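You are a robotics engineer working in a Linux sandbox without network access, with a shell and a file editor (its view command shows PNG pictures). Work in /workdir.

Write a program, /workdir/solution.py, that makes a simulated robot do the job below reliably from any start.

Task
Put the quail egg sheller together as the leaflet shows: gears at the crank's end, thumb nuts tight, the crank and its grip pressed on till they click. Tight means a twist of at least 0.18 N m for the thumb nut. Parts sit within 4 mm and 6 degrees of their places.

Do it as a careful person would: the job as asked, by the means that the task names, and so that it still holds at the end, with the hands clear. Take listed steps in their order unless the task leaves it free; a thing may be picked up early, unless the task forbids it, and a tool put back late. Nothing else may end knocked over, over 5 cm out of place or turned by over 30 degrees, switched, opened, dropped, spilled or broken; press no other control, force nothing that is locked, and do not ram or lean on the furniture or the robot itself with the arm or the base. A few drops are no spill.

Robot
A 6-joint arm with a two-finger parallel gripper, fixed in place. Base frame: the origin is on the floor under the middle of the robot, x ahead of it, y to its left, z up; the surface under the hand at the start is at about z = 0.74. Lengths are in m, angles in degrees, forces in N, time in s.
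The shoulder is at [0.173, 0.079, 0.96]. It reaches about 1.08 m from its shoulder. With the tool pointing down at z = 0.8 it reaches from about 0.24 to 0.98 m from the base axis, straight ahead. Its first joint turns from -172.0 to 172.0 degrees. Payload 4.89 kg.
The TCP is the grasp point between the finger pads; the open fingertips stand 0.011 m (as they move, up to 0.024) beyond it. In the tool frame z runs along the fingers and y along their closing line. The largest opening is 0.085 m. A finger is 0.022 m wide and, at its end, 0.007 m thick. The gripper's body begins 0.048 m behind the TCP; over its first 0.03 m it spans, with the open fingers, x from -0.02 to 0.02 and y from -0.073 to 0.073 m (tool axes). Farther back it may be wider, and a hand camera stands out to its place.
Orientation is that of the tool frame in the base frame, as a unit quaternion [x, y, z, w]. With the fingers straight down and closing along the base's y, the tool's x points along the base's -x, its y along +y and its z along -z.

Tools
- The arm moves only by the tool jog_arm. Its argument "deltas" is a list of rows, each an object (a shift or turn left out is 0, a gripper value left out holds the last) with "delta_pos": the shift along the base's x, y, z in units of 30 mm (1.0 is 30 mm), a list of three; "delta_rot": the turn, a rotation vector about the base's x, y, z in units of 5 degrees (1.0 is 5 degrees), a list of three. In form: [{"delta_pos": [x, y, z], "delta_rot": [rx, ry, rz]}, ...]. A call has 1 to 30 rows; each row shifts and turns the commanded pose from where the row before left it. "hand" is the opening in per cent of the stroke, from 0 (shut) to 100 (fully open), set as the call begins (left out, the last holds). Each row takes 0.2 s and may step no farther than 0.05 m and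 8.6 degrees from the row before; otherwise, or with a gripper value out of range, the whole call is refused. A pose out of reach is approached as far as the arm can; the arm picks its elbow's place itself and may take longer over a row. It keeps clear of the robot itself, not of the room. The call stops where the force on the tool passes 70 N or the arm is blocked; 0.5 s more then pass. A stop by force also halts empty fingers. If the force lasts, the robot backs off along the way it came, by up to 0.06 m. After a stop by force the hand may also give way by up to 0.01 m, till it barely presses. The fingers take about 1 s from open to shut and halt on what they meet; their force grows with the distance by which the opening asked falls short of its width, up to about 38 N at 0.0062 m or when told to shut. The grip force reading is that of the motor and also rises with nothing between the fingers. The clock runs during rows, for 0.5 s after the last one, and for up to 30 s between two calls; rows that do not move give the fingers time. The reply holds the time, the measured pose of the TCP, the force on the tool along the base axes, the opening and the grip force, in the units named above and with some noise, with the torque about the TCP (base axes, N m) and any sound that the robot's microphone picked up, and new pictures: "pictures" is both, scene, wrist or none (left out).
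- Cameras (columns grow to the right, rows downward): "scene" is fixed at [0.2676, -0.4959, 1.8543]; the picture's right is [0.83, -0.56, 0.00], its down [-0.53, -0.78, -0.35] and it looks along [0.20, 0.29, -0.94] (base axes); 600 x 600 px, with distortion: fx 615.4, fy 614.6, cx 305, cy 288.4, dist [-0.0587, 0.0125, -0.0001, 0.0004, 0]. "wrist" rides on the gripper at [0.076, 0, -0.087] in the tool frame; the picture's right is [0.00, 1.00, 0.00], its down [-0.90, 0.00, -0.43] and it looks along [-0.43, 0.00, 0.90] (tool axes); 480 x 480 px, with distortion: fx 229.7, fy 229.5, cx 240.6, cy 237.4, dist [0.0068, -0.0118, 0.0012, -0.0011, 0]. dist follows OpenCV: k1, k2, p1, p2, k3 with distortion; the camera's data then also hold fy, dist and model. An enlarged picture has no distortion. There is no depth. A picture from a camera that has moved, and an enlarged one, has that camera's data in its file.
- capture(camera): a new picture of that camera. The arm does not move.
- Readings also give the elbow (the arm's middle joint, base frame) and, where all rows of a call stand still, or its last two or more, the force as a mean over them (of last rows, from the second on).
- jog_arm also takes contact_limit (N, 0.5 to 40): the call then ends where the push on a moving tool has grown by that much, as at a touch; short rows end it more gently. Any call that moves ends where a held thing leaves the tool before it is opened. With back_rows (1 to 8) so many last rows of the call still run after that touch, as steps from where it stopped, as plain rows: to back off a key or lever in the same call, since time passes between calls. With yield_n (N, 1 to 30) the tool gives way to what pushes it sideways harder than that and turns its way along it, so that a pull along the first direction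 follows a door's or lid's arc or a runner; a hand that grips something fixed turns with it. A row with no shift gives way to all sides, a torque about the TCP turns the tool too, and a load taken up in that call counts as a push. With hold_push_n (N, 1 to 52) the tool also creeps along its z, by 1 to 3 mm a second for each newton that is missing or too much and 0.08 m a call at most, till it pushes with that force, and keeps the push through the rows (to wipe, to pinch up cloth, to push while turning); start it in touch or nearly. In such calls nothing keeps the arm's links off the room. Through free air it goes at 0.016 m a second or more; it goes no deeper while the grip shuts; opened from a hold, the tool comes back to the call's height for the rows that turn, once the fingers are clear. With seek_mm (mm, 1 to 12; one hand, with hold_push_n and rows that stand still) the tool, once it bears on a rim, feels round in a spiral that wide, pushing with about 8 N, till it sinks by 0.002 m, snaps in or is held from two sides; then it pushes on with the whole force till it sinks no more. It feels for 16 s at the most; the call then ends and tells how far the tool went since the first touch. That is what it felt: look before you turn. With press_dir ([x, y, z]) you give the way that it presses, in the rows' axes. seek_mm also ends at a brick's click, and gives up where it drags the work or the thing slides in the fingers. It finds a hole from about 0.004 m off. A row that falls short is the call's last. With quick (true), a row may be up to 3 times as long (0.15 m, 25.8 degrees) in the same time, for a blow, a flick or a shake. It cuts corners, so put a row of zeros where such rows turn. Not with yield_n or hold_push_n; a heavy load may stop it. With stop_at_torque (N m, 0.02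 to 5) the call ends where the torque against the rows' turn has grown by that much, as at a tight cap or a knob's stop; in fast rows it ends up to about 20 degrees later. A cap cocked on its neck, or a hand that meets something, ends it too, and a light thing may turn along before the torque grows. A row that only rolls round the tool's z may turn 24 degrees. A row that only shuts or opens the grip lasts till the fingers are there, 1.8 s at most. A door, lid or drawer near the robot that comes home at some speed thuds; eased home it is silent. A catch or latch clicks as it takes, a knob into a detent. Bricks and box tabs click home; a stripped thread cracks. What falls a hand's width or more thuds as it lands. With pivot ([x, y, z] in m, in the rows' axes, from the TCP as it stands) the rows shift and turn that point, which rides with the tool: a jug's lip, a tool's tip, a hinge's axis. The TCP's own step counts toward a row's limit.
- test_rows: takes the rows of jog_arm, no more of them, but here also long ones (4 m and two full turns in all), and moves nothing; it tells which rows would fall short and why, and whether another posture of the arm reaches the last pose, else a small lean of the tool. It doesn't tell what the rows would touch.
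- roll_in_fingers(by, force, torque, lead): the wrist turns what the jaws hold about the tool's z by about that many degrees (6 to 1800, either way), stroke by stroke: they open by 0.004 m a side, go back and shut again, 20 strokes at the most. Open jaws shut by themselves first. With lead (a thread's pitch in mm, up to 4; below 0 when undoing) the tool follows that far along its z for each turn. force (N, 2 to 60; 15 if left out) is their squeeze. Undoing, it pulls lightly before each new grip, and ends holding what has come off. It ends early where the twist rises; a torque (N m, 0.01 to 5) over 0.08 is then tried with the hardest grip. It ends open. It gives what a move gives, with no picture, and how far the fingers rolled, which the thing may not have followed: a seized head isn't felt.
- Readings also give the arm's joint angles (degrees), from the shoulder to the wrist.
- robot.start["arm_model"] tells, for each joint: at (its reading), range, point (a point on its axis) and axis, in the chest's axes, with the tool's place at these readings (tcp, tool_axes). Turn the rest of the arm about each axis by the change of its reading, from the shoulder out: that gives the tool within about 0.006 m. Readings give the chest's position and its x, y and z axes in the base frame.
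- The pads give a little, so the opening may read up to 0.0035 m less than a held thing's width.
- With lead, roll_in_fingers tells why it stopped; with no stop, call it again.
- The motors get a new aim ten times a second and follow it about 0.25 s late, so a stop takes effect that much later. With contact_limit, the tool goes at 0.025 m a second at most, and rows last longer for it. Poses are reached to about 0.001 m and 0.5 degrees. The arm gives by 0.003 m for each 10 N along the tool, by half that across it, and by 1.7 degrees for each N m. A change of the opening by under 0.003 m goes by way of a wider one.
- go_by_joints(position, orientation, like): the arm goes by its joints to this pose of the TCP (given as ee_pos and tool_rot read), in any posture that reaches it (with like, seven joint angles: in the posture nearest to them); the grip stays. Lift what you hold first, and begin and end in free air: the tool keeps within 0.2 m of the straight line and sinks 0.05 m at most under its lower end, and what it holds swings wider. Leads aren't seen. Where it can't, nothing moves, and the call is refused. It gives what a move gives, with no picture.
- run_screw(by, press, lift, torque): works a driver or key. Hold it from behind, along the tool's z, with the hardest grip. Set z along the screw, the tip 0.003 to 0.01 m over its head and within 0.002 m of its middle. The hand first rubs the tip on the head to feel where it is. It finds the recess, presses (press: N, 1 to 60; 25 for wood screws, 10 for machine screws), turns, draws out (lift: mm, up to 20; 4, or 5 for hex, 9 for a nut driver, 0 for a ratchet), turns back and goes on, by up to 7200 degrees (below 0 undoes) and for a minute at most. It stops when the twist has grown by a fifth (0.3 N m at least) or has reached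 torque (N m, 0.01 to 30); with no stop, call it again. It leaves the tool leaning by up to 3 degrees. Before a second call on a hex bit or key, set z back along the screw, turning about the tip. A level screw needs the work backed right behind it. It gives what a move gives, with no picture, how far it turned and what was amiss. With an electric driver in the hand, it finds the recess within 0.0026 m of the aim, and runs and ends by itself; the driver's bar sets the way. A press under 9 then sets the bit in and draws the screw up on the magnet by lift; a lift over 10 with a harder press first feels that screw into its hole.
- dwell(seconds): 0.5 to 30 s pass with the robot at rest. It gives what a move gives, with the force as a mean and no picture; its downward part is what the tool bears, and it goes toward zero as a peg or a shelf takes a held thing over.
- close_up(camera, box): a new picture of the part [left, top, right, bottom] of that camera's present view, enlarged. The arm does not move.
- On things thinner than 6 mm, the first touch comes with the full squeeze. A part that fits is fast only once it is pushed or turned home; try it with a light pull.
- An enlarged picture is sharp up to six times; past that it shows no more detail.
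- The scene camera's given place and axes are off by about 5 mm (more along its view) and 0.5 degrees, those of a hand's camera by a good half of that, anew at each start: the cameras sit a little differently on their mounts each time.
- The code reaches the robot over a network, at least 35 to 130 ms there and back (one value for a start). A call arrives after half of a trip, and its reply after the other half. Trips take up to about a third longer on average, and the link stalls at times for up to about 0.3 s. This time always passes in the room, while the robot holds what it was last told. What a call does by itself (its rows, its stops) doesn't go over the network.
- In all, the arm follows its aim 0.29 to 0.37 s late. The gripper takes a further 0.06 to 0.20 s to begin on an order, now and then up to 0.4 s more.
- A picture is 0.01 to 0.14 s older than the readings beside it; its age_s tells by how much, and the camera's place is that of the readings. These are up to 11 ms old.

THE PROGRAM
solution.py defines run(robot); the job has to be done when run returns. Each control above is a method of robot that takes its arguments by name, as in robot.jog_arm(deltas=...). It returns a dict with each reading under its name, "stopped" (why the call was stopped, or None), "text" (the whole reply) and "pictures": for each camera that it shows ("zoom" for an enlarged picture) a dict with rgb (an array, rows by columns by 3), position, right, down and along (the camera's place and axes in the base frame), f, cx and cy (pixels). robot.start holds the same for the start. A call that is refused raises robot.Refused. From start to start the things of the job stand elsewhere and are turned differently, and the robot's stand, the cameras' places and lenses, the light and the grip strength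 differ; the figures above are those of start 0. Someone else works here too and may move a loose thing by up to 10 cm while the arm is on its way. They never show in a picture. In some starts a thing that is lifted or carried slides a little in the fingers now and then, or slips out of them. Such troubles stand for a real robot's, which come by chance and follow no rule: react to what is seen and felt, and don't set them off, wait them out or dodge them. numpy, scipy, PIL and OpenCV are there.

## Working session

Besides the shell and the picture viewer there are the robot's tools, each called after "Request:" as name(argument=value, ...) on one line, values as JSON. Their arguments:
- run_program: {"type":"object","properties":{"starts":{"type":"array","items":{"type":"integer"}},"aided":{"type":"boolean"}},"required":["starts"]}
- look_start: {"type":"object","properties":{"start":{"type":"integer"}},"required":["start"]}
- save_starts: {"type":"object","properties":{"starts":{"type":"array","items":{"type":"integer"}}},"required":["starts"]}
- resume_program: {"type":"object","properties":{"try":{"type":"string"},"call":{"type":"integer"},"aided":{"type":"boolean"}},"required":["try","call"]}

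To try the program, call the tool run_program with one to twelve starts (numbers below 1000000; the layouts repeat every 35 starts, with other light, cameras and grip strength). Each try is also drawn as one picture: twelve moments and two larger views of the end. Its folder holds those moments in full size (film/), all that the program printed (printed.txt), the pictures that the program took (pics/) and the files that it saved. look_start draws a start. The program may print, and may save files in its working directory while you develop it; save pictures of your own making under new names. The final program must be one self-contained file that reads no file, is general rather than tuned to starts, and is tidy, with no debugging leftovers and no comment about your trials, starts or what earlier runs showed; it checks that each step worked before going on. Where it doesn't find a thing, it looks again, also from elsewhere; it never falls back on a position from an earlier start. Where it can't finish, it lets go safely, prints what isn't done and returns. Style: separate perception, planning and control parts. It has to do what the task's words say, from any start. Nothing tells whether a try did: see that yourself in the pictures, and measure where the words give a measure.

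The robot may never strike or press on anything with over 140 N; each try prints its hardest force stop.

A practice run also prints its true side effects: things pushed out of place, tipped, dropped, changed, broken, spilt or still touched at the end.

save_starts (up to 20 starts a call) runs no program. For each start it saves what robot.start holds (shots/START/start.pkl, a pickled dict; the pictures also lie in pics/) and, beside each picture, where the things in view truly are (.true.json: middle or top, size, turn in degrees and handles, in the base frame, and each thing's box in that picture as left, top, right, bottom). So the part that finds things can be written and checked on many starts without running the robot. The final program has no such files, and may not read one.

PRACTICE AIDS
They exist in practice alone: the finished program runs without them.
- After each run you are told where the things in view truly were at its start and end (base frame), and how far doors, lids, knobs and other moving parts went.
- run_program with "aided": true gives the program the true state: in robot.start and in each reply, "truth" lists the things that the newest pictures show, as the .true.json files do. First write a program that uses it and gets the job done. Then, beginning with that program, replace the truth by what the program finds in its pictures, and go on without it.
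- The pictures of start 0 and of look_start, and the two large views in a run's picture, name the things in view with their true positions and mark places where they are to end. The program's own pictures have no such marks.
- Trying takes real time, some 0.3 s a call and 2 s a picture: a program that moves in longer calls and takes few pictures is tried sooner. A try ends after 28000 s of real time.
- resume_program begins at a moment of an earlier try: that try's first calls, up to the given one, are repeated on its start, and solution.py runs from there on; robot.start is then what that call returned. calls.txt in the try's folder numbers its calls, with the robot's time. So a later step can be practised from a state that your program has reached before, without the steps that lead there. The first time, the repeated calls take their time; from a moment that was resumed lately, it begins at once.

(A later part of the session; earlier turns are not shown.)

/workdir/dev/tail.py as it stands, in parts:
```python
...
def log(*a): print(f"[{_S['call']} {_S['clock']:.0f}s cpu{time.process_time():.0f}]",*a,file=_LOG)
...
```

Request:
run_program(starts=[4,6,12,22,24,26,32,13], aided=true)

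```text
start 4: the program ran to its end; ended at 1151 s after 505 calls; force stops 0; side effects: sh shaft is still touched; picture: runs/012_start4/film.png
truly, at the start (base frame, m): sheller frame middle [0.564, -0.111, 0.797], turned 89.0 degrees; rubber roller middle [0.475, 0.193, 0.771], turned -89.0 degrees; rubber roller middle [0.525, 0.194, 0.771], turned -89.0 degrees; feed spiral middle [0.579, 0.195, 0.771], turned -89.0 degrees; shell pan middle [0.642, 0.195, 0.759], turned -89.0 degrees; side pane middle [0.695, 0.196, 0.79], turned -89.0 degrees; side pane middle [0.727, 0.197, 0.79], turned -89.0 degrees; red sheller cover middle [0.685, -0.425, 0.762], turned -90.0 degrees; white hopper middle [0.444, -0.114, 0.761], turned 42.0 degrees; hopper stopper middle [0.491, -0.61, 0.753], turned -65.0 degrees; blue egg catcher middle [0.44, -0.275, 0.759], turned 162.0 degrees; worm shaft middle [0.6, -0.523, 0.81], turned -90.0 degrees; thumb nut middle [0.466, -0.34, 0.758], turned 20.0 degrees; thumb nut middle [0.426, -0.471, 0.748], turned -173.0 degrees; crank middle [0.547, -0.493, 0.762], turned 92.0 degrees; red crank grip middle [0.428, -0.525, 0.753], turned 110.0 degrees
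truly, at the end (base frame, m): sheller frame middle [0.564, -0.111, 0.797], turned 89.0 degrees; rubber roller middle [0.576, -0.085, 0.788], turned 89.0 degrees; rubber roller middle [0.552, -0.085, 0.788], turned 89.0 degrees; shell pan middle [0.564, -0.089, 0.763], turned 89.0 degrees; side pane middle [0.607, -0.09, 0.794], turned 89.0 degrees; side pane middle [0.521, -0.089, 0.794], turned 89.0 degrees; red sheller cover middle [0.565, -0.079, 0.847], turned 90.0 degrees; white hopper middle [0.444, -0.114, 0.761], turned 42.0 degrees; hopper stopper middle [0.491, -0.61, 0.753], turned -65.0 degrees; blue egg catcher middle [0.563, -0.222, 0.773], turned 108.0 degrees; worm shaft middle [0.597, 0.017, 0.817], turned -35.0 degrees; thumb nut middle [0.525, 0.002, 0.848], turned -130.0 degrees; thumb nut middle [0.603, -0.18, 0.848], turned 145.0 degrees; crank middle [0.547, -0.493, 0.762], turned 92.0 degrees; red crank grip middle [0.428, -0.525, 0.753], turned 110.0 degrees; roller board middle [0.597, 0.194, 0.758], turned -89.0 degrees
shaft: it does not go down
shaft: it does not go down
~~~~~~~~~~~~^^^^^^^^^^^^^^^^^^
  File "solution.py", line 1885, in g
    try: r=f(self,*a,**k)
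           ~^^^^^^^^^^^^^
  File "solution.py", line 1771, in lay
    raise Trouble("it does not go down")
<run_path>.Trouble: it does not go down

During handling of the above exception, another exception occurred:

Traceback (most recent call last):
  File "solution.py", line 1937, in run
    try: _run(_Robot(robot))
         ~~~~^^^^^^^^^^^^^^^
  File "solution.py", line 1845, in run
    Fitter(hand, scout).do(step)
    ~~~~~~~~~~~~~~~~~~~~~~^^^^^^
  File "solution.py", line 1885, in g
    try: r=f(self,*a,**k)
           ~^^^^^^^^^^^^^
  File "solution.py", line 1665, in do
    self.let_go()
    ~~~~~~~~~~~^^
  File "solution.py", line 1931, in _let
    if _S['troubles']>_MAXT: raise RuntimeError('dev stop')
                             ^^^^^^^^^^^^^^^^^^^^^^^^^^^^^^
RuntimeError: dev stop

cpu 102 wall 1911 MB 286

start 6: the program ran to its end; ended at 1207 s after 559 calls; force stops 0; side effects: sh crank is still touched; picture: runs/012_start6/film.png
truly, at the start (base frame, m): sheller frame middle [0.606, -0.215, 0.797], turned -6.0 degrees; rubber roller middle [0.529, 0.112, 0.771], turned -88.0 degrees; rubber roller middle [0.579, 0.114, 0.771], turned -88.0 degrees; feed spiral middle [0.633, 0.116, 0.771], turned -88.0 degrees; shell pan middle [0.696, 0.117, 0.759], turned -88.0 degrees; side pane middle [0.749, 0.118, 0.79], turned -88.0 degrees; side pane middle [0.781, 0.119, 0.79], turned -88.0 degrees; red sheller cover middle [0.735, -0.525, 0.762], turned -90.0 degrees; white hopper middle [0.501, -0.359, 0.761], turned -146.0 degrees; hopper stopper middle [0.634, -0.451, 0.763], turned -162.0 degrees; blue egg catcher middle [0.552, -0.705, 0.759], turned -49.0 degrees; worm shaft middle [0.65, -0.623, 0.81], turned -90.0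 degrees; thumb nut middle [0.597, -0.381, 0.748], turned -128.0 degrees; thumb nut middle [0.503, -0.477, 0.758], turned 1.0 degrees; crank middle [0.568, -0.542, 0.762], turned -90.0 degrees; red crank grip middle [0.522, -0.547, 0.763], turned -90.0 degrees
truly, at the end (base frame, m): sheller frame middle [0.606, -0.214, 0.797], turned -5.0 degrees; rubber roller middle [0.633, -0.205, 0.788], turned -5.0 degrees; rubber roller middle [0.63, -0.228, 0.788], turned -5.0 degrees; shell pan middle [0.629, -0.217, 0.763], turned 174.0 degrees; side pane middle [0.633, -0.174, 0.794], turned 174.0 degrees; red sheller cover middle [0.638, -0.218, 0.847], turned -6.0 degrees; white hopper middle [0.65, -0.225, 0.854], turned -125.0 degrees; hopper stopper middle [0.634, -0.451, 0.763], turned -162.0 degrees; blue egg catcher middle [0.496, -0.204, 0.773], turned -10.0 degrees; worm shaft middle [0.731, -0.258, 0.814], turned -65.0 degrees; thumb nut middle [0.534, -0.248, 0.848], turned -76.0 degrees; thumb nut middle [0.722, -0.185, 0.848], turned -8.0 degrees; crank middle [0.748, -0.26, 0.875], turned -5.0 degrees; red crank grip middle [0.522, -0.547, 0.763], turned -90.0 degrees; sheller leaflet middle [0.947, -0.165, 0.873], turned -95.0 degrees; crank board middle [0.65, -0.525, 0.756], turned -90.0 degrees
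pan: it does not go in
crank: it did not click
~~~~~~~~~~~~~~~~^^^^^^^^^^^^^^^^^^
  File "solution.py", line 1885, in g
    try: r=f(self,*a,**k)
           ~^^^^^^^^^^^^^
  File "solution.py", line 1790, in click
    raise Trouble("it did not click")
<run_path>.Trouble: it did not click

During handling of the above exception, another exception occurred:

Traceback (most recent call last):
  File "solution.py", line 1937, in run
    try: _run(_Robot(robot))
         ~~~~^^^^^^^^^^^^^^^
  File "solution.py", line 1845, in run
    Fitter(hand, scout).do(step)
    ~~~~~~~~~~~~~~~~~~~~~~^^^^^^
  File "solution.py", line 1885, in g
    try: r=f(self,*a,**k)
           ~^^^^^^^^^^^^^
  File "solution.py", line 1665, in do
    self.let_go()
    ~~~~~~~~~~~^^
  File "solution.py", line 1931, in _let
    if _S['troubles']>_MAXT: raise RuntimeError('dev stop')
                             ^^^^^^^^^^^^^^^^^^^^^^^^^^^^^^
RuntimeError: dev stop

cpu 115 wall 1926 MB 294

start 12: the program ran to its end; ended at 964 s after 471 calls; force stops 0; side effects: none; picture: runs/012_start12/film.png
truly, at the start (base frame, m): sheller frame middle [0.719, -0.071, 0.797], turned -98.0 degrees; rubber roller middle [0.514, 0.224, 0.771], turned -85.0 degrees; rubber roller middle [0.564, 0.228, 0.771], turned -85.0 degrees; feed spiral middle [0.618, 0.233, 0.771], turned -85.0 degrees; shell pan middle [0.681, 0.238, 0.759], turned -85.0 degrees; side pane middle [0.733, 0.243, 0.79], turned -85.0 degrees; side pane middle [0.765, 0.246, 0.79], turned -85.0 degrees; red sheller cover middle [0.735, -0.375, 0.762], turned -90.0 degrees; white hopper middle [0.533, -0.198, 0.761], turned -133.0 degrees; hopper stopper middle [0.627, -0.551, 0.753], turned 142.0 degrees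; blue egg catcher middle [0.509, -0.497, 0.769], turned 175.0 degrees; worm shaft middle [0.65, -0.473, 0.81], turned -90.0 degrees; thumb nut middle [0.483, -0.27, 0.748], turned -14.0 degrees; thumb nut middle [0.554, -0.349, 0.758], turned -70.0 degrees; crank middle [0.595, -0.46, 0.762], turned -84.0 degrees; red crank grip middle [0.461, -0.42, 0.753], turned 152.0 degrees
truly, at the end (base frame, m): sheller frame middle [0.72, -0.07, 0.797], turned -98.0 degrees; rubber roller middle [0.728, -0.098, 0.788], turned -98.0 degrees; rubber roller middle [0.704, -0.095, 0.788], turned -98.0 degrees; shell pan middle [0.717, -0.091, 0.763], turned -98.0 degrees; side pane middle [0.674, -0.085, 0.794], turned -98.0 degrees; red sheller cover middle [0.714, -0.102, 0.847], turned -98.0 degrees; white hopper middle [0.533, -0.198, 0.761], turned -133.0 degrees; hopper stopper middle [0.627, -0.551, 0.753], turned 142.0 degrees; blue egg catcher middle [0.736, 0.038, 0.773], turned -63.0 degrees; worm shaft middle [0.65, -0.473, 0.81], turned -90.0 degrees; thumb nut middle [0.691, 0.003, 0.851], turned -96.0 degrees; thumb nut middle [0.743, -0.187, 0.848], turned -70.0 degrees; crank middle [0.595, -0.46, 0.762], turned -84.0 degrees; red crank grip middle [0.461, -0.42, 0.753], turned 152.0 degrees; sheller leaflet middle [0.955, -0.133, 0.873], turned -90.0 degrees; crank board middle [0.65, -0.375, 0.756], turned -90.0 degrees
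cover: the arm did not arrive (stopped in row 1: the held thing left the tool; the commanded pose is now the measured one)
second nut: it does not sit in its place
^^^^^^^^^^
  File "solution.py", line 1885, in g
    try: r=f(self,*a,**k)
           ~^^^^^^^^^^^^^
  File "solution.py", line 1812, in check
    raise Trouble("it does not sit in its place")
<run_path>.Trouble: it does not sit in its place

During handling of the above exception, another exception occurred:

Traceback (most recent call last):
  File "solution.py", line 1937, in run
    try: _run(_Robot(robot))
         ~~~~^^^^^^^^^^^^^^^
  File "solution.py", line 1845, in run
    Fitter(hand, scout).do(step)
    ~~~~~~~~~~~~~~~~~~~~~~^^^^^^
  File "solution.py", line 1885, in g
    try: r=f(self,*a,**k)
           ~^^^^^^^^^^^^^
  File "solution.py", line 1665, in do
    self.let_go()
    ~~~~~~~~~~~^^
  File "solution.py", line 1931, in _let
    if _S['troubles']>_MAXT: raise RuntimeError('dev stop')
                             ^^^^^^^^^^^^^^^^^^^^^^^^^^^^^^
RuntimeError: dev stop

cpu 107 wall 1541 MB 287

start 22: the program ran to its end; ended at 69 s after 24 calls; force stops 0; side effects: none; picture: runs/012_start22/film.png
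truly, at the start (base frame, m): sheller frame middle [0.725, -0.118, 0.797], turned -87.0 degrees; rubber roller middle [0.573, 0.183, 0.771], turned -94.0 degrees; rubber roller middle [0.623, 0.18, 0.771], turned -94.0 degrees; feed spiral middle [0.677, 0.176, 0.771], turned -94.0 degrees; shell pan middle [0.739, 0.172, 0.759], turned -94.0 degrees; side pane middle [0.792, 0.168, 0.79], turned -94.0 degrees; side pane middle [0.824, 0.166, 0.79], turned -94.0 degrees; red sheller cover middle [0.792, -0.416, 0.762], turned -90.0 degrees; white hopper middle [0.581, -0.199, 0.761], turned 149.0 degrees; hopper stopper middle [0.678, -0.328, 0.763], turned -45.0 degrees; blue egg catcher middle [0.717, -0.588, 0.759], turned -4.0 degrees; worm shaft middle [0.708, -0.514, 0.81], turned -90.0 degrees; thumb nut middle [0.56, -0.333, 0.758], turned 76.0 degrees; thumb nut middle [0.559, -0.399, 0.758], turned -55.0 degrees; crank middle [0.625, -0.433, 0.762], turned -90.0 degrees; red crank grip middle [0.522, -0.48, 0.753], turned 32.0 degrees
truly, at the end (base frame, m): sheller frame middle [0.725, -0.118, 0.797], turned -87.0 degrees; rubber roller middle [0.573, 0.183, 0.771], turned -94.0 degrees; rubber roller middle [0.623, 0.18, 0.771], turned -94.0 degrees; feed spiral middle [0.677, 0.176, 0.771], turned -94.0 degrees; shell pan middle [0.739, 0.172, 0.759], turned -94.0 degrees; side pane middle [0.792, 0.168, 0.79], turned -94.0 degrees; side pane middle [0.824, 0.166, 0.79], turned -94.0 degrees; red sheller cover middle [0.792, -0.416, 0.762], turned -90.0 degrees; white hopper middle [0.581, -0.199, 0.761], turned 149.0 degrees; hopper stopper middle [0.678, -0.328, 0.763], turned -45.0 degrees; blue egg catcher middle [0.717, -0.588, 0.759],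 turned -4.0 degrees; worm shaft middle [0.708, -0.514, 0.81], turned -90.0 degrees; thumb nut middle [0.56, -0.333, 0.758], turned 76.0 degrees; thumb nut middle [0.559, -0.399, 0.758], turned -55.0 degrees; crank middle [0.625, -0.433, 0.762], turned -90.0 degrees; red crank grip middle [0.522, -0.48, 0.753], turned 32.0 degrees
, line 1842, in run
    scout.first_look()
    ~~~~~~~~~~~~~~~~^^
  File "solution.py", line 1537, in first_look
    self.take_stock(views)
    ~~~~~~~~~~~~~~~^^^^^^^
  File "solution.py", line 1917, in _ts
    def _ts(s,*a): _c(s,*a); _scene(s.hand,np.concatenate([t.points[:50] for t in s.world.things]),'all')
                             ~~~~~~^^^^^^^^^^^^^^^^^^^^^^^^^^^^^^^^^^^^^^^^^^^^^^^^^^^^^^^^^^^^^^^^^^^^^^
  File "solution.py", line 1910, in _scene
    r=h.arm.robot.close_up(camera='scene',box=np.round(np.r_[o,o+side]).tolist())
  File "solution.py", line 1873, in f
    r=getattr(s.r,n)(**k); _S['call']+=1; _S['clock']=r.get('clock',_S['clock'])
           ~~~~~~~~~~~~^^
Refused: -1.0 is not a number from 0 to 600

cpu 48 wall 188 MB 291

start 24: the program ran to its end; ended at 614 s after 395 calls; force stops 0; side effects: sh cover is still touched; picture: runs/012_start24/film.png
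truly, at the start (base frame, m): sheller frame middle [0.513, -0.039, 0.797], turned -177.0 degrees; rubber roller middle [0.433, 0.221, 0.771], turned -90.0 degrees; rubber roller middle [0.483, 0.221, 0.771], turned -90.0 degrees; feed spiral middle [0.537, 0.221, 0.771], turned -90.0 degrees; shell pan middle [0.6, 0.22, 0.759], turned -90.0 degrees; side pane middle [0.653, 0.22, 0.79], turned -90.0 degrees; side pane middle [0.685, 0.22, 0.79], turned -90.0 degrees; red sheller cover middle [0.635, -0.375, 0.762], turned -90.0 degrees; white hopper middle [0.547, -0.188, 0.761], turned -13.0 degrees; hopper stopper middle [0.458, -0.162, 0.753], turned 165.0 degrees; blue egg catcher middle [0.474, -0.557, 0.759], turned 148.0 degrees; worm shaft middle [0.55, -0.473, 0.81], turned -90.0 degrees; thumb nut middle [0.387, -0.242, 0.748], turned -83.0 degrees; thumb nut middle [0.481, -0.322, 0.758], turned -37.0 degrees; crank middle [0.468, -0.392, 0.762], turned -90.0 degrees; red crank grip middle [0.387, -0.433, 0.753], turned 15.0 degrees
truly, at the end (base frame, m): sheller frame middle [0.513, -0.039, 0.797], turned -177.0 degrees; rubber roller middle [0.488, -0.052, 0.788], turned -177.0 degrees; rubber roller middle [0.486, -0.028, 0.788], turned -177.0 degrees; feed spiral middle [0.488, -0.066, 0.814], turned -177.0 degrees; shell pan middle [0.491, -0.04, 0.763], turned -177.0 degrees; side pane middle [0.492, -0.082, 0.794], turned -177.0 degrees; side pane middle [0.49, 0.003, 0.794], turned -177.0 degrees; red sheller cover middle [0.48, -0.039, 0.894], turned -177.0 degrees; white hopper middle [0.547, -0.188, 0.761], turned -13.0 degrees; hopper stopper middle [0.458, -0.162, 0.753], turned 165.0 degrees; worm shaft middle [0.55, -0.473, 0.81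], turned -90.0 degrees; thumb nut middle [0.387, -0.242, 0.748], turned -83.0 degrees; thumb nut middle [0.481, -0.322, 0.758], turned -37.0 degrees; crank middle [0.468, -0.392, 0.762], turned -90.0 degrees; red crank grip middle [0.387, -0.433, 0.753], turned 15.0 degrees; roller board middle [0.555, 0.22, 0.758], turned -90.0 degrees
second pane: it does not go down
cover: the sheller does not keep still
:
  File "solution.py", line 1660, in do
    self.fit(step, pair[1])
    ~~~~~~~~^^^^^^^^^^^^^^^
  File "solution.py", line 1720, in fit
    raise Trouble("the sheller does not keep still")
<run_path>.Trouble: the sheller does not keep still

During handling of the above exception, another exception occurred:

Traceback (most recent call last):
  File "solution.py", line 1937, in run
    try: _run(_Robot(robot))
         ~~~~^^^^^^^^^^^^^^^
  File "solution.py", line 1845, in run
    Fitter(hand, scout).do(step)
    ~~~~~~~~~~~~~~~~~~~~~~^^^^^^
  File "solution.py", line 1885, in g
    try: r=f(self,*a,**k)
           ~^^^^^^^^^^^^^
  File "solution.py", line 1665, in do
    self.let_go()
    ~~~~~~~~~~~^^
  File "solution.py", line 1931, in _let
    if _S['troubles']>_MAXT: raise RuntimeError('dev stop')
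                             ^^^^^^^^^^^^^^^^^^^^^^^^^^^^^^
RuntimeError: dev stop

cpu 87 wall 1014 MB 290

start 26: the program ran to its end; ended at 962 s after 447 calls; force stops 0; side effects: sh nut0 is still touched; picture: runs/012_start26/film.png
truly, at the start (base frame, m): sheller frame middle [0.477, -0.037, 0.797], turned -26.0 degrees; rubber roller middle [0.371, 0.224, 0.771], turned -84.0 degrees; rubber roller middle [0.421, 0.229, 0.771], turned -84.0 degrees; feed spiral middle [0.475, 0.235, 0.771], turned -84.0 degrees; shell pan middle [0.537, 0.24, 0.759], turned -84.0 degrees; side pane middle [0.59, 0.246, 0.79], turned -84.0 degrees; side pane middle [0.622, 0.249, 0.79], turned -84.0 degrees; red sheller cover middle [0.585, -0.375, 0.762], turned -90.0 degrees; white hopper middle [0.486, -0.335, 0.771], turned -112.0 degrees; hopper stopper middle [0.475, -0.208, 0.753], turned 163.0 degrees; blue egg catcher middle [0.574, -0.529, 0.759], turned 180.0 degrees; worm shaft middle [0.5, -0.473, 0.81], turned -90.0 degrees; thumb nut middle [0.419, -0.286, 0.758], turned 146.0 degrees; thumb nut middle [0.388, -0.34, 0.758], turned -90.0 degrees; crank middle [0.418, -0.392, 0.762], turned -90.0 degrees; red crank grip middle [0.379, -0.385, 0.763], turned -60.0 degrees
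truly, at the end (base frame, m): sheller frame middle [0.477, -0.037, 0.797], turned -26.0 degrees; rubber roller middle [0.506, -0.038, 0.788], turned -26.0 degrees; rubber roller middle [0.495, -0.06, 0.788], turned -26.0 degrees; feed spiral middle [0.512, -0.026, 0.814], turned -26.0 degrees; side pane middle [0.478, -0.086, 0.794], turned 154.0 degrees; red sheller cover middle [0.506, -0.052, 0.847], turned -26.0 degrees; white hopper middle [0.486, -0.335, 0.771], turned -112.0 degrees; hopper stopper middle [0.475, -0.208, 0.753], turned 163.0 degrees; blue egg catcher middle [0.377, 0.011, 0.773], turned -147.0 degrees; worm shaft middle [0.5, -0.473, 0.81], turned -90.0 degrees; thumb nut middle [0.398, -0.043, 0.851], turned -1.0 degrees; thumb nut middle [0.595, -0.051, 0.848], turned -85.0 degrees; crank middle [0.418, -0.392, 0.762], turned -90.0 degrees; red crank grip middle [0.379, -0.385, 0.763], turned -60.0 degrees; roller board middle [0.492, 0.236, 0.758], turned -84.0 degrees; crank board middle [0.5, -0.375, 0.756], turned -90.0 degrees
second nut: it does not sit in its place
second nut: the nut did not come up
lution.py", line 1659, in do
    self.pick(thing, views, pair[0])
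    ~~~~~~~~~^^^^^^^^^^^^^^^^^^^^^^^
  File "solution.py", line 1694, in pick
    raise Trouble(f"the {kind.name} did not come up")
<run_path>.Trouble: the nut did not come up

During handling of the above exception, another exception occurred:

Traceback (most recent call last):
  File "solution.py", line 1937, in run
    try: _run(_Robot(robot))
         ~~~~^^^^^^^^^^^^^^^
  File "solution.py", line 1845, in run
    Fitter(hand, scout).do(step)
    ~~~~~~~~~~~~~~~~~~~~~~^^^^^^
  File "solution.py", line 1885, in g
    try: r=f(self,*a,**k)
           ~^^^^^^^^^^^^^
  File "solution.py", line 1665, in do
    self.let_go()
    ~~~~~~~~~~~^^
  File "solution.py", line 1931, in _let
    if _S['troubles']>_MAXT: raise RuntimeError('dev stop')
                             ^^^^^^^^^^^^^^^^^^^^^^^^^^^^^^
RuntimeError: dev stop

cpu 98 wall 1604 MB 286

start 32: the program ran to its end; ended at 433 s after 271 calls; force stops 0; side effects: none; picture: runs/012_start32/film.png
truly, at the start (base frame, m): sheller frame middle [0.547, -0.1, 0.797], turned 168.0 degrees; rubber roller middle [0.411, 0.173, 0.771], turned -85.0 degrees; rubber roller middle [0.461, 0.177, 0.771], turned -85.0 degrees; feed spiral middle [0.515, 0.182, 0.771], turned -85.0 degrees; shell pan middle [0.578, 0.186, 0.759], turned -85.0 degrees; side pane middle [0.631, 0.191, 0.79], turned -85.0 degrees; side pane middle [0.662, 0.194, 0.79], turned -85.0 degrees; red sheller cover middle [0.635, -0.425, 0.762], turned -90.0 degrees; white hopper middle [0.378, -0.569, 0.761], turned -28.0 degrees; hopper stopper middle [0.532, -0.43, 0.763], turned 100.0 degrees; blue egg catcher middle [0.479, -0.529, 0.769], turned -156.0 degrees; worm shaft middle [0.55, -0.523, 0.81], turned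 -90.0 degrees; thumb nut middle [0.44, -0.25, 0.748], turned -74.0 degrees; thumb nut middle [0.365, -0.332, 0.748], turned -144.0 degrees; crank middle [0.468, -0.442, 0.762], turned -90.0 degrees; red crank grip middle [0.419, -0.4, 0.763], turned 55.0 degrees
truly, at the end (base frame, m): sheller frame middle [0.547, -0.1, 0.797], turned 168.0 degrees; rubber roller middle [0.523, -0.083, 0.788], turned 168.0 degrees; rubber roller middle [0.518, -0.106, 0.788], turned 168.0 degrees; feed spiral middle [0.516, -0.12, 0.814], turned 168.0 degrees; shell pan middle [0.526, -0.096, 0.763], turned 168.0 degrees; side pane middle [0.602, 0.171, 0.762], turned -87.0 degrees; side pane middle [0.664, 0.194, 0.79], turned -85.0 degrees; red sheller cover middle [0.635, -0.425, 0.762], turned -90.0 degrees; white hopper middle [0.378, -0.569, 0.761], turned -28.0 degrees; hopper stopper middle [0.532, -0.43, 0.763], turned 100.0 degrees; blue egg catcher middle [0.656, -0.123, 0.773], turned -139.0 degrees; worm shaft middle [0.55, -0.523, 0.81], turned -90.0 degrees; thumb nut middle [0.44, -0.25, 0.748], turned -74.0 degrees; thumb nut middle [0.365, -0.332, 0.748], turned -144.0 degrees; crank middle [0.468, -0.442, 0.762], turned -90.0 degrees; red crank grip middle [0.419, -0.4, 0.763], turned 55.0 degrees
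first pane: the arm did not arrive (stopped in row 10: the held thing left the tool; the commanded pose is now the measured one)
first pane: there is no way to take hold of the pane
f.rearrange(thing, views)
    ~~~~~~~~~~~~~~^^^^^^^^^^^^^^
  File "solution.py", line 1819, in rearrange
    raise Trouble(f"there is no way to take hold of the {thing.kind.name}")
<run_path>.Trouble: there is no way to take hold of the pane

During handling of the above exception, another exception occurred:

Traceback (most recent call last):
  File "solution.py", line 1937, in run
    try: _run(_Robot(robot))
         ~~~~^^^^^^^^^^^^^^^
  File "solution.py", line 1845, in run
    Fitter(hand, scout).do(step)
    ~~~~~~~~~~~~~~~~~~~~~~^^^^^^
  File "solution.py", line 1885, in g
    try: r=f(self,*a,**k)
           ~^^^^^^^^^^^^^
  File "solution.py", line 1665, in do
    self.let_go()
    ~~~~~~~~~~~^^
  File "solution.py", line 1931, in _let
    if _S['troubles']>_MAXT: raise RuntimeError('dev stop')
                             ^^^^^^^^^^^^^^^^^^^^^^^^^^^^^^
RuntimeError: dev stop

cpu 74 wall 717 MB 284

start 13: the program ran to its end; ended at 240 s after 144 calls; force stops 0; side effects: none; picture: runs/012_start13/film.png
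truly, at the start (base frame, m): sheller frame middle [0.669, -0.268, 0.797], turned -91.0 degrees; rubber roller middle [0.468, 0.018, 0.771], turned -83.0 degrees; rubber roller middle [0.517, 0.024, 0.771], turned -83.0 degrees; feed spiral middle [0.571, 0.031, 0.771], turned -83.0 degrees; shell pan middle [0.634, 0.037, 0.759], turned -83.0 degrees; side pane middle [0.686, 0.044, 0.79], turned -83.0 degrees; side pane middle [0.718, 0.047, 0.79], turned -83.0 degrees; red sheller cover middle [0.685, -0.575, 0.762], turned -90.0 degrees; white hopper middle [0.502, -0.353, 0.761], turned -42.0 degrees; hopper stopper middle [0.67, -0.739, 0.753], turned -162.0 degrees; blue egg catcher middle [0.544, -0.493, 0.769], turned -175.0 degrees; worm shaft middle [0.6, -0.673, 0.81], turned -90.0 degrees; thumb nut middle [0.459, -0.45, 0.758], turned -36.0 degrees; thumb nut middle [0.488, -0.54, 0.758], turned -90.0 degrees; crank middle [0.518, -0.592, 0.762], turned -90.0 degrees; red crank grip middle [0.428, -0.561, 0.753], turned 59.0 degrees
truly, at the end (base frame, m): sheller frame middle [0.669, -0.268, 0.797], turned -91.0 degrees; rubber roller middle [0.468, 0.018, 0.771], turned -83.0 degrees; rubber roller middle [0.517, 0.024, 0.771], turned -83.0 degrees; feed spiral middle [0.571, 0.031, 0.771], turned -83.0 degrees; shell pan middle [0.669, -0.292, 0.763], turned -91.0 degrees; side pane middle [0.686, 0.044, 0.79], turned -83.0 degrees; side pane middle [0.718, 0.047, 0.79], turned -83.0 degrees; red sheller cover middle [0.685, -0.575, 0.762], turned -90.0 degrees; white hopper middle [0.502, -0.353, 0.761], turned -42.0 degrees; hopper stopper middle [0.67, -0.739, 0.753], turned -162.0 degrees; blue egg catcher middle [0.669, -0.157, 0.773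], turned 139.0 degrees; worm shaft middle [0.6, -0.673, 0.81], turned -90.0 degrees; thumb nut middle [0.459, -0.45, 0.758], turned -36.0 degrees; crank middle [0.518, -0.592, 0.762], turned -90.0 degrees; crank board middle [0.6, -0.575, 0.756], turned -90.0 degrees; sheller leaflet middle [0.904, -0.309, 0.873], turned -99.0 degrees
pan: it does not sit in its place
pan: it does not sit in its place
^^^^^^^^^^
  File "solution.py", line 1885, in g
    try: r=f(self,*a,**k)
           ~^^^^^^^^^^^^^
  File "solution.py", line 1812, in check
    raise Trouble("it does not sit in its place")
<run_path>.Trouble: it does not sit in its place

During handling of the above exception, another exception occurred:

Traceback (most recent call last):
  File "solution.py", line 1937, in run
    try: _run(_Robot(robot))
         ~~~~^^^^^^^^^^^^^^^
  File "solution.py", line 1845, in run
    Fitter(hand, scout).do(step)
    ~~~~~~~~~~~~~~~~~~~~~~^^^^^^
  File "solution.py", line 1885, in g
    try: r=f(self,*a,**k)
           ~^^^^^^^^^^^^^
  File "solution.py", line 1665, in do
    self.let_go()
    ~~~~~~~~~~~^^
  File "solution.py", line 1931, in _let
    if _S['troubles']>_MAXT: raise RuntimeError('dev stop')
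                             ^^^^^^^^^^^^^^^^^^^^^^^^^^^^^^
RuntimeError: dev stop

cpu 57 wall 476 MB 292
```

```bash
cd /workdir && cat > tmp/seg.sh <<'EOF'
#!/bin/bash
# seg.sh run from-pattern to-pattern [width]
awk -v a="$2" -v b="$3" '$0~a{f=1} f{print} f&&$0~b&&!($0~a){exit}' /workdir/runs/$1/log.txt | grep -v 'take =>\|line_up $' | sed -e 's/ cpu[0-9]*\]/]/; s/  */ /g; s/\[ /[/g; s/ \]/]/g; s/. jog_ //; s/.contact_limit.: /cl/; s/, /,/g' | cut -c1-${4:-200}
EOF
chmod +x tmp/seg.sh; tmp/seg.sh 012_start4 'screw seat' 'check =>' 700; tmp/seg.sh 012_start12 '=== second nut' 'FAILED' 700 | sed -n '/screw seat/,$p'
```

```text
[370 620s] screw seat tool [603.1 -180.2 867.8]
[371 622s] 6 [0.1 1.8 -22.2] {cl6} -> [603. -181.1 885.6] F [0.3 0.5 0.] T [0.04,0.0,0.01] gap 27.7 
[372 623s] 1 [0.1 0.7 -0.2] -> [603.1 -181. 885.5] F [-0.1 0. 0.] T [0.0,-0.02,-0.01] gap 27.7 
[373 624s] 1 [0. 0.6 -0.1] -> [602.6 -180.2 886.5] F [-0.2 0.7 0.4] T [0.03,-0.01,-0.02] gap 27.7 
[374 627s] 15 [0.5 -0. -11.7] {cl3} -> [603.4 -180.3 874.6] F [0.3 -1.5 0.1] T [0.03,0.03,-0.01] gap 27.7 row 15: TOUCH
[375 696s] . roll 0 {'by': 1800,'torque': 0.23,'lead': 1.0} -> [603.3 -180.1 872.8] F [0.9 0.2 -0.4] T [-0.01,0.02,0.0] gap 41.6 
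[376 761s] . roll 0 {'by': 1800,'torque': 0.23,'lead': 1.0} -> [602.9 -179.6 872.4] F [0. -0.4 0.2] T [-0.01,0.05,0.0] gap 40.5 
[377 796s] . roll 0 {'by': 1800,'torque': 0.23,'lead': 1.0} -> [602.5 -179.9 871.5] F [0.7 0.6 -0.7] T [-0.01,0.01,-0.02] gap 40.5 the twist at the wrist rose to the torque asked for
[377 796s] screw => off [-0.6 0.3 3.7]
[378 797s] 1 [0. 0. 0.] {'hand': 46.35} -> [602.5 -179.9 871.5] F [-0.1 0.4 0.3] T [-0.05,0.02,-0.01] gap 40.2 
[379 799s] 6 [-0.6 0.1 30.] {cl10} -> [602.4 -180.1 901.8] F [0.4 -0.4 0.6] T [0.01,-0.02,-0.01] gap 40.2 
[380 802s] 7 [-4.9 -39.1 121.1] {'hand': 100.0} -> [597.4 -220. 1023.8] F [-0.8 -0.3 -0.2] T [0.0,0.0,0.01] gap 85.1 
[382 804s] 7 [91.2 50.8 -18.8] {'hand': 100.0} -> [688.1 -167.4 1004.9] F [0.4 -0.2 0.6] T [0.03,0.0,0.02] gap 85.1 
[384 806s] 7 [-0.9 -99.2 -24.5] {'hand': 100.0} -> [687.4 -267.4 980.5] F [0.1 -0.8 0.] T [0.0,-0.02,0.01] gap 85.1 
[385 806s] check => first nut q0.84 off [-0.2 -0.3 0.4] r[-0.2 0.7 -0.] true-est [-0.1 0.3 -0.5] tilt 0 yaw 145.0
[456 832s] screw seat tool [688. 2.4 869.7]
[457 834s] 7 [1.3 -1.7 -24.1] {cl6} -> [688.7 0.9 887.8] F [0.6 -0.5 0.2] T [0.0,-0.01,0.0] gap 27.4 
[458 835s] 1 [-0.5 1.1 -0.5] -> [688.1 1.8 887.6] F [-0.3 -0.1 0.3] T [-0.02,0.01,0.04] gap 27.4 
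[459 836s] 1 [-0.1 0.4 -0.3] -> [688.4 3.1 887.4] F [0. 0.2 -0.5] T [-0.01,0.04,-0.02] gap 27.4 
[460 837s] 1 [-0.3 -0.5 -0.2] -> [687.4 2.5 886.5] F [0.6 -0.4 0.3] T [0.02,0.01,0.0] gap 27.4 
[461 840s] 13 [0.6 -0.1 -9.8] {cl3} -> [688.1 1.7 883.4] F [0.6 -0.5 0.4] T [0.05,-0.01,0.0] gap 27.0 row 8: TOUCH
[462 905s] . roll 0 {'by': 1800,'torque': 0.23,'lead': 1.0} -> [688.9 2.8 880.5] F [-0.7 0.4 -0.1] T [-0.01,-0.01,-0.02] gap 40.9 
[463 955s] . roll 0 {'by': 1800,'torque': 0.23,'lead': 1.0} -> [689.1 2.9 883.] F [0.9 -0.8 1.3] T [0.01,0.01,-0.02] gap 0.1 the grip shut on nothing
[463 955s] screw => off [1.1 0.5 13.3]
[464 956s] 1 [0. 0. 0.] {'hand': 46.35} -> [689.1 2.9 883.] F [-0.2 -0.9 -0.3] T [-0.01,-0.01,0.0] gap 40.0 
[465 958s] 6 [-0.6 -0.7 30.] {cl10} -> [689.2 2.8 913.5] F [0.1 -0.8 -0.6] T [-0.04,0.0,-0.04] gap 40.0 
[466 960s] 4 [49.3 14.1 107.] {'hand': 100.0} -> [736.7 17.6 1020.8] F [0. 0. -0.9] T [-0.02,-0.01,0.01] gap 85.2 
[468 962s] 7 [-49.1 -91.3 -9.8] {'hand': 100.0} -> [688.6 -74.8 1011.5] F [0.7 0.1 0.9] T [-0.04,0.03,0.0] gap 85.2 
[470 964s] 7 [97.3 3.1 -31.9] {'hand': 100.0} -> [786.6 -71.2 979.5] F [0. 1. -0.7] T [-0.01,-0.01,0.0] gap 85.2 
[471 964s] check FAILED second nut q0.84 off [-1.2 2.5 1.9] r[0.1 0.3 -0.] true-est [-0.1 -0.6 0.1] tilt 0 yaw -96.0
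```

```bash
cd /workdir && sed -n '375,378p' runs/012_start4/calls.txt | cut -c1-400; tmp/seg.sh 012_start12 '=== cover' 'check =>' 220 | sed -n '/to_seat/,$p' | head -32; echo;  tmp/seg.sh 012_start32 '=== first pane' 'no way' 220 | sed -n '/to_seat/,$p'; echo; grep -h measure_hold runs/012_start{12,32}/log.txt | sed 's/  */ /g' | cut -c1-150
```

```text
375 695.6 s roll_in_fingers
376 760.8 s roll_in_fingers
377 795.7 s roll_in_fingers
378 797.3 s jog_arm
[312 469s] to_seat => width 16 gcost 0.0 [735.5 -340.6 781.9] lean[0. -0. 0.] yaw -90 open 34 cost 1.6 -> [719.7 -68.5 867.2] lean[0. -0. 0.] yaw -98 open 28 cost 1.8
[313 478s] 25 [-20.4 48.3 -166.8] {'hand': 40.0} -> [735.2 -342.2 825.2] F [0.2 0.3 -0.1] T [0.01,-0.01,0.03] gap 34.2 
[315 479s] 4 [0.3 1.7 -19.2] {cl5} -> [736.3 -340.1 805.6] F [-0.3 -0.6 0.] T [0.0,0.0,0.0] gap 34.2 
[316 480s] 1 [-0.6 -0.3 0.3] -> [735.3 -339.3 805.8] F [0. 0.2 -0.2] T [-0.02,-0.01,0.04] gap 34.2 
[317 481s] 1 [0.2 -0.9 0.2] -> [735.7 -340.8 806.5] F [-0.6 0.3 -0.3] T [0.03,-0.02,0.05] gap 34.2 
[318 482s] 1 [-0.1 0.3 -0.4] -> [735.7 -340.9 805.2] F [-0.1 -0.1 0.2] T [-0.02,-0.02,0.02] gap 34.2 
[319 485s] 10 [-0.2 0.4 -23.2] {cl5} -> [734.6 -340.3 782.9] F [-0.1 0.4 0.] T [-0.03,-0.02,0.0] gap 34.2 
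[320 486s] 1 [0.7 -0.1 -0.7] -> [735. -341. 782.8] F [0. -0.4 0.1] T [0.0,0.0,0.01] gap 34.2 
[321 486s] 1 [0.4 0.4 -0.6] -> [735.9 -340.4 781.5] F [-0.5 0.2 -0.4] T [-0.01,0.01,-0.02] gap 34.2 
[322 487s] 1 [-0.3 -0.1 0.4] -> [735.9 -340.4 781.6] F [-0.3 0.2 -0.1] T [0.0,-0.02,-0.03] gap 34.2 
[323 489s] 1 [0. 0. 0.] {'hand': 0.0} -> [735.8 -340.5 781.7] F [1.1 -0.3 0.3] T [0.0,-0.01,0.01] gap 16.3 
[324 491s] 8 [-0.3 0. 28.3] {cl15} -> [735.6 -340. 810.3] F [0. 0.5 -0.6] T [0.0,0.0,0.02] gap 16.7 
[326 491s] scene view 103 cover
[326 491s] measure_hold => cover q0.44 change [1.6 2.8 7.2] r[-1.6 -0.2 -0.1] true-est [-7.4 0.5 -21.9] tilt 0 yaw -90.0
[327 493s] 11 [83.4 200.6 126.] -> [735.3 -339.9 810.1] F [-0.1 0.6 0.7] T [-0.01,-0.03,0.02] gap 0.0 row 1: the held thing left the tool; the commanded pose is now the measured one
[327 493s] PRINT cover: the arm did not arrive (stopped in row 1: the held thing left the tool; the commanded pose is now the measured one)
[328 494s] 1 [0. 0. 0.] {'hand': 11.76} -> [735.5 -340. 810.3] F [-0.7 -0.2 -0.5] T [-0.02,-0.01,-0.03] gap 9.8 
[329 496s] 6 [-0.1 0. 30.] {cl10} -> [735.9 -340.7 840.3] F [0.3 0. 0.] T [0.02,0.0,0.01] gap 9.8 
[330 499s] 8 [42.2 -30.2 168.7] {'hand': 100.0} -> [776.3 -370.4 1010.] F [0. 0.7 0.5] T [0.01,0.02,0.03] gap 85.0 
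[332 501s] 7 [-115. -71. -22.1] {'hand': 100.0} -> [661.2 -441.4 987.2] F [-0.4 -0.9 0.3] T [0.02,-0.03,-0.03] gap 85.0 
[333 501s] study => True cover q0.77 c[731.7 -372.3 762.4] yaw -90.1 up[0. 0. 57.3] true-est [-0.7 0.3 -0.4] tilt 0 yaw -90.0
[333 501s] to_seat => width 16 gcost 0.0 [731.8 -338.3 782.] lean[-0. -0. 0.] yaw -90 open 34 cost 1.6 -> [719.7 -68.5 867.2] lean[0. -0. 0.] yaw -98 open 28 cost 1.8
[334 505s] 6 [70.6 103.1 -163.2] {'hand': 40.0} -> [732.7 -336.3 823.2] F [0.4 0. -0.1] T [0.0,0.02,0.0] gap 33.7 
[336 507s] 4 [-1. -1.9 -17.1] {cl5} -> [732. -339.9 805.8] F [-0.7 -0.7 0.3] T [0.0,-0.02,-0.01] gap 33.7 
[337 508s] 1 [-0.2 1.3 0.3] -> [732.2 -338.4 806.7] F [-1.1 0.3 -0.1] T [-0.01,-0.01,-0.02] gap 33.7 
[338 509s] 1 [-0.3 0.1 -0.4] -> [732.5 -338.2 805.7] F [-0.6 -0.3 0.2] T [0.0,0.04,-0.01] gap 33.7 
[339 511s] 10 [-0.8 -0. -23.6] {cl5} -> [730.6 -338.9 782.1] F [0.1 -0.3 -0.3] T [0.0,-0.01,0.02] gap 33.7 
[340 512s] 1 [0.9 0.5 0.] -> [730.7 -338.9 782.2] F [0.5 0.2 -0.3] T [0.0,0.01,-0.03] gap 33.7 
[341 513s] 1 [0.8 0.5 -0.] -> [732.1 -337.9 782.4] F [-0.4 -0.1 0.] T [0.01,0.0,0.0] gap 33.7 
[342 514s] 1 [-0.3 -0.2 -0.2] -> [731.9 -337.8 782.4] F [0.2 -0.8 0.2] T [0.01,0.01,0.01] gap 33.7 
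[343 515s] 1 [0. 0. 0.] {'hand': 0.0} -> [732.1 -338.1 781.4] F [-1.4 -0.9 2.5] T [0.25,0.24,0.06] gap 16.1 
[344 518s] 8 [-0.4 -0.1 28.7] {cl15} -> [731.8 -337.7 810.6] F [-0.6 0.4 -1.3] T [0.04,0.0,0.01] gap 16.1 

[248 401s] to_seat => width 3 gcost 0.0 [630.3 190.6 841.] lean[0. -0. 0.] yaw 95 open 21 cost 1.8 -> [533.7 -53.8 844.8] lean[-0. -0. 0.] yaw -12 open 15 cost 1.4
[249 407s] 18 [7.7 12.5 -123.5] {'hand': 24.71} -> [630.3 189.7 879.9] F [-0.1 0.7 0.1] T [0.0,-0.01,-0.01] gap 21.3 
[251 408s] 3 [0. 0.7 -14.9] {cl5} -> [630.7 189.5 865.7] F [-0.5 0.5 1.] T [0.01,-0.03,0.02] gap 21.3 
[252 409s] 1 [-0.3 0.7 -0.5] -> [630.7 191.1 864.3] F [-0.1 0.6 0.4] T [-0.03,-0.01,0.0] gap 21.3 
[253 410s] 1 [-0.3 -0.5 0.5] -> [629.8 190.5 865.7] F [0.1 0.3 0.8] T [0.02,-0.01,-0.04] gap 21.3 
[254 411s] 1 [0.4 -0.1 -0.5] -> [629.8 190.4 864.6] F [-1.2 -0.6 -0.3] T [0.0,-0.03,-0.01] gap 21.3 
[255 414s] 10 [0.5 0. -23.6] {cl5} -> [630.9 190.3 840.1] F [0.1 0.6 0.7] T [0.0,0.02,-0.05] gap 21.3 
[256 414s] 1 [-0.4 0.1 0.7] -> [630.7 189.1 841.4] F [0.1 0.3 -0.4] T [-0.01,0.01,-0.05] gap 21.3 
[257 415s] 1 [-0.3 1. -0.3] -> [630.6 190.4 841.3] F [1. -0.4 0.7] T [-0.01,-0.04,0.0] gap 21.3 
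[258 416s] 1 [-0.2 0. -0.2] -> [630.6 190.5 841.1] F [-0.2 0.6 -0.2] T [0.0,-0.02,0.0] gap 21.3 
[259 418s] 1 [0. 0. 0.] {'hand': 0.0} -> [630.5 190.6 841.1] F [-0.1 -0.5 0.1] T [-0.02,0.0,0.05] gap 2.8 
[260 420s] 7 [-0.2 -0.2 27.9] {cl15} -> [630.7 190.8 868.6] F [-0.5 0.1 -0.1] T [0.03,-0.03,0.02] gap 2.8 
[262 420s] scene view 78 pane
[262 420s] measure_hold => pane q0.82 change [0.3 -0.1 0.] r[0. -0. 0.1] true-est [0.3 0.8 -0.4] tilt 0 yaw -85.0
[263 423s] 19 [-86.4 -195.7 119.4] -> [600.7 122.8 938.5] F [0.2 -0.9 -0.1] T [0.03,0.02,0.04] gap 0.0 row 10: the held thing left the tool; the commanded pose is now the measured one
[263 423s] PRINT first pane: the arm did not arrive (stopped in row 10: the held thing left the tool; the commanded pose is now the measured one)
[264 424s] 1 [0. 0. 0.] {'hand': 11.76} -> [601. 123.3 938.5] F [-0.5 0.2 -0.2] T [0.01,-0.01,-0.03] gap 10.1 
[265 426s] 7 [-0.1 -0.1 30.] {cl10} -> [600.4 123.2 968.9] F [0.1 -0.4 -0.2] T [-0.02,0.03,-0.01] gap 10.1 
[266 428s] 7 [-36.8 57.4 121.6] {'hand': 100.0} -> [563.7 181. 1090.2] F [-0.5 0. -0.4] T [-0.02,0.04,0.02] gap 85.0 
[268 431s] 7 [110.2 -63.9 -1.2] {'hand': 100.0} -> [675.1 115.1 1088.1] F [0.2 0.1 0.5] T [-0.03,0.0,-0.02] gap 85.0 
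[270 433s] 7 [-3.8 124.5 -35.4] {'hand': 100.0} -> [669.6 241.1 1053.2] F [-0.2 0.2 -0.4] T [0.04,-0.05,0.01] gap 85.0 
[271 433s] study => True pane q0.44 c[603.2 150.5 761.3] yaw 92.7 up[0.7 55.5 14.4] true-est [-1.2 20.5 0.7] tilt 76 yaw -87.0
[271 433s] to_seat => None
[271 433s] to_free_place => None
[271 433s] PRINT first pane: there is no way to take hold of the pane

[42 91s cpu46] measure_hold => catcher q0.77 change [ 0.7 0.6 -0.7] r[-0.3 0.3 0. ] true-est [-0.2 -0.4 -1.4] tilt 1 yaw 175.0
[48 101s cpu47] measure_hold => catcher q0.56 change [-1.3 0.7 -5.7] r[-3.6 -1. 0. ] true-est [-0.1 -0.8 -0.3] tilt 4 yaw -63.0
[73 136s cpu50] measure_hold => pan q0.74 change [0.2 0.1 0.5] r[-1. -0. 0.] true-est [-0.3 -0. -0.1] tilt 0 yaw -85.0
[80 144s cpu50] measure_hold => pan q0.72 change [0.9 0.4 0.3] r[-0.7 -0. 0.1] true-est [-0.7 0.6 0.7] tilt 0 yaw -98.0
[112 190s cpu54] measure_hold => roller q0.68 change [-0.2 -0.5 0.2] r[-0. 1.3 0.2] true-est [-0.5 -0.4 0.5] tilt 1 yaw -85.0
[118 198s cpu55] measure_hold => roller q0.59 change [-0. -0.2 0.1] r[-0. 0.2 -0. ] true-est [-0.4 0.1 0.5] tilt 1 yaw -97.0
[154 252s cpu61] measure_hold => roller q0.72 change [ 0.4 -0.3 0.9] r[-0. 1.4 0.2] true-est [-0.5 0.1 0.1] tilt 1 yaw -85.0
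[160 259s cpu62] measure_hold => roller q0.69 change [-0.6 -0.2 0.2] r[-0. -0. -0.1] true-est [-0.2 0.2 0.1] tilt 29 yaw -98.0
[203 318s cpu66] measure_hold => spiral q0.66 change [-0.2 -0.5 0. ] r[-0. 0.4 -0.2] true-est [-0.9 0.3 -0.5] tilt 0 yaw -84.0
[209 326s cpu67] measure_hold => spiral q0.60 change [-0.2 0.2 -0.6] r[ 0. -0.2 0.1] true-est [-0.8 -0.2 -0.3] tilt 1 yaw -98.0
[244 373s cpu70] measure_hold => pane q0.89 change [ 0.1 -0.5 0. ] r[-0. -0. -0.1] true-est [-0.2 0.7 -0.4] tilt 0 yaw -85.0
[251 381s cpu71] measure_hold => pane q0.76 change [ 0.2 0. -0. ] r[0. 0. 0.] true-est [-0.7 1. -0.3] tilt 0 yaw -98.0
[286 431s cpu74] measure_hold => pane q0.81 change [ 0.1 -0.5 0. ] r[-0. -0. -0.] true-est [-0.6 0.4 -0.3] tilt 0 yaw -85.0
[293 439s cpu74] measure_hold => pane q0.84 change [ 0.3 0.3 -0. ] r[0. 0. 0.] true-est [-0. 0.7 -0.6] tilt 0 yaw -98.0
[326 491s cpu79] measure_hold => cover q0.44 change [1.6 2.8 7.2] r[-1.6 -0.2 -0.1] true-est [ -7.4 0.5 -21.9] tilt 0 yaw -90.0
[346 518s cpu83] measure_hold => cover q0.70 change [-0.2 -2.2 -0.2] r[ 2.7 0.3 -0.2] true-est [-1.4 0. 0. ] tilt 1 yaw -90.0
[353 525s cpu84] measure_hold => cover q0.73 change [ 0.1 -0.2 0.6] r[ 0.3 -0. 0.1] true-est [-1.5 -0.1 -0.4] tilt 2 yaw -98.0
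[386 581s cpu97] measure_hold => nut q0.85 change [ 0.8 -0. -0.4] r[-0.3 0.1 0.2] true-est [-0.5 -0.6 -0.2] tilt 0 yaw -14.0
[388 584s cpu97] measure_hold => nut q0.69 change [ 0.3 0.4 -0.1] r[ 0. 0. -0.] true-est [-0.1 -0.6 -0.2] tilt 0 yaw -36.0
[409 615s cpu101] measure_hold => nut q0.79 change [ 0. 0.3 -0.7] r[-0.3 0.3 0. ] true-est [ 0.3 -0.3 -1.1] tilt 1 yaw -70.0
[415 621s cpu102] measure_hold => nut q0.78 change [-0.5 -0.2 0. ] r[-0.2 -0.5 0. ] true-est [-0.6 0.1 -0.5] tilt 1 yaw -42.0
[450 825s cpu105] measure_hold => nut q0.80 change [ 0. 0.4 -0.4] r[0.1 0.2 0. ] true-est [-0.6 -0.1 -1. ] tilt 0 yaw -36.0
[456 832s cpu106] measure_hold => nut q0.77 change [-0.4 -0.1 0.4] r[ 0.1 -0.2 -0. ] true-est [-0.3 -0.6 -0.6] tilt 1 yaw 3.0
[41 93s cpu47] measure_hold => catcher q0.77 change [ 0.3 -0.3 -0.5] r[-0.1 0. 0. ] true-est [-0.4 -0.5 -1. ] tilt 0 yaw -156.0
[47 102s cpu48] measure_hold => catcher q0.63 change [-0.1 0.1 0.4] r[ 0.1 0. -0. ] true-est [-0.5 -0.5 0.2] tilt 0 yaw -139.0
[80 147s cpu51] measure_hold => pan q0.72 change [0.8 0.3 0.4] r[-0.8 -0. 0. ] true-est [0.2 0.5 0.7] tilt 0 yaw -85.0
[87 156s cpu51] measure_hold => pan q0.72 change [-0. 0.1 0.3] r[-0.6 -0. 0. ] true-est [0.6 0.2 0.6] tilt 0 yaw 168.0
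[118 205s cpu55] measure_hold => roller q0.68 change [-0.1 -0.1 0.2] r[-0. 0.7 0.1] true-est [ 0.4 0.7 -0. ] tilt 0 yaw -85.0
[124 215s cpu56] measure_hold => roller q0.63 change [ 0.3 -0.2 0.4] r[-0. 0.3 -0. ] true-est [0.8 0.5 1.1] tilt 2 yaw 169.0
[165 278s cpu62] measure_hold => roller q0.68 change [ 0.1 -0.3 0.5] r[-0. 0.9 0.2] true-est [-0.1 0.4 1.1] tilt 0 yaw -85.0
[171 287s cpu63] measure_hold => roller q0.60 change [-0.3 -0.1 1. ] r[-0. 0.6 -0. ] true-est [ 0.8 -0.7 1.1] tilt 37 yaw 168.0
[216 355s cpu67] measure_hold => spiral q0.62 change [ 0.2 -0.3 -0.6] r[-0. 0.2 -0.1] true-est [-0.3 0.1 -0.4] tilt 0 yaw -85.0
[222 365s cpu68] measure_hold => spiral q0.63 change [-0.1 -0.1 0.4] r[0. 0.2 0. ] true-est [0.3 0.4 0.4] tilt 8 yaw 168.0
[262 420s cpu71] measure_hold => pane q0.82 change [ 0.3 -0.1 0. ] r[ 0. -0. 0.1] true-est [ 0.3 0.8 -0.4] tilt 0 yaw -85.0
```

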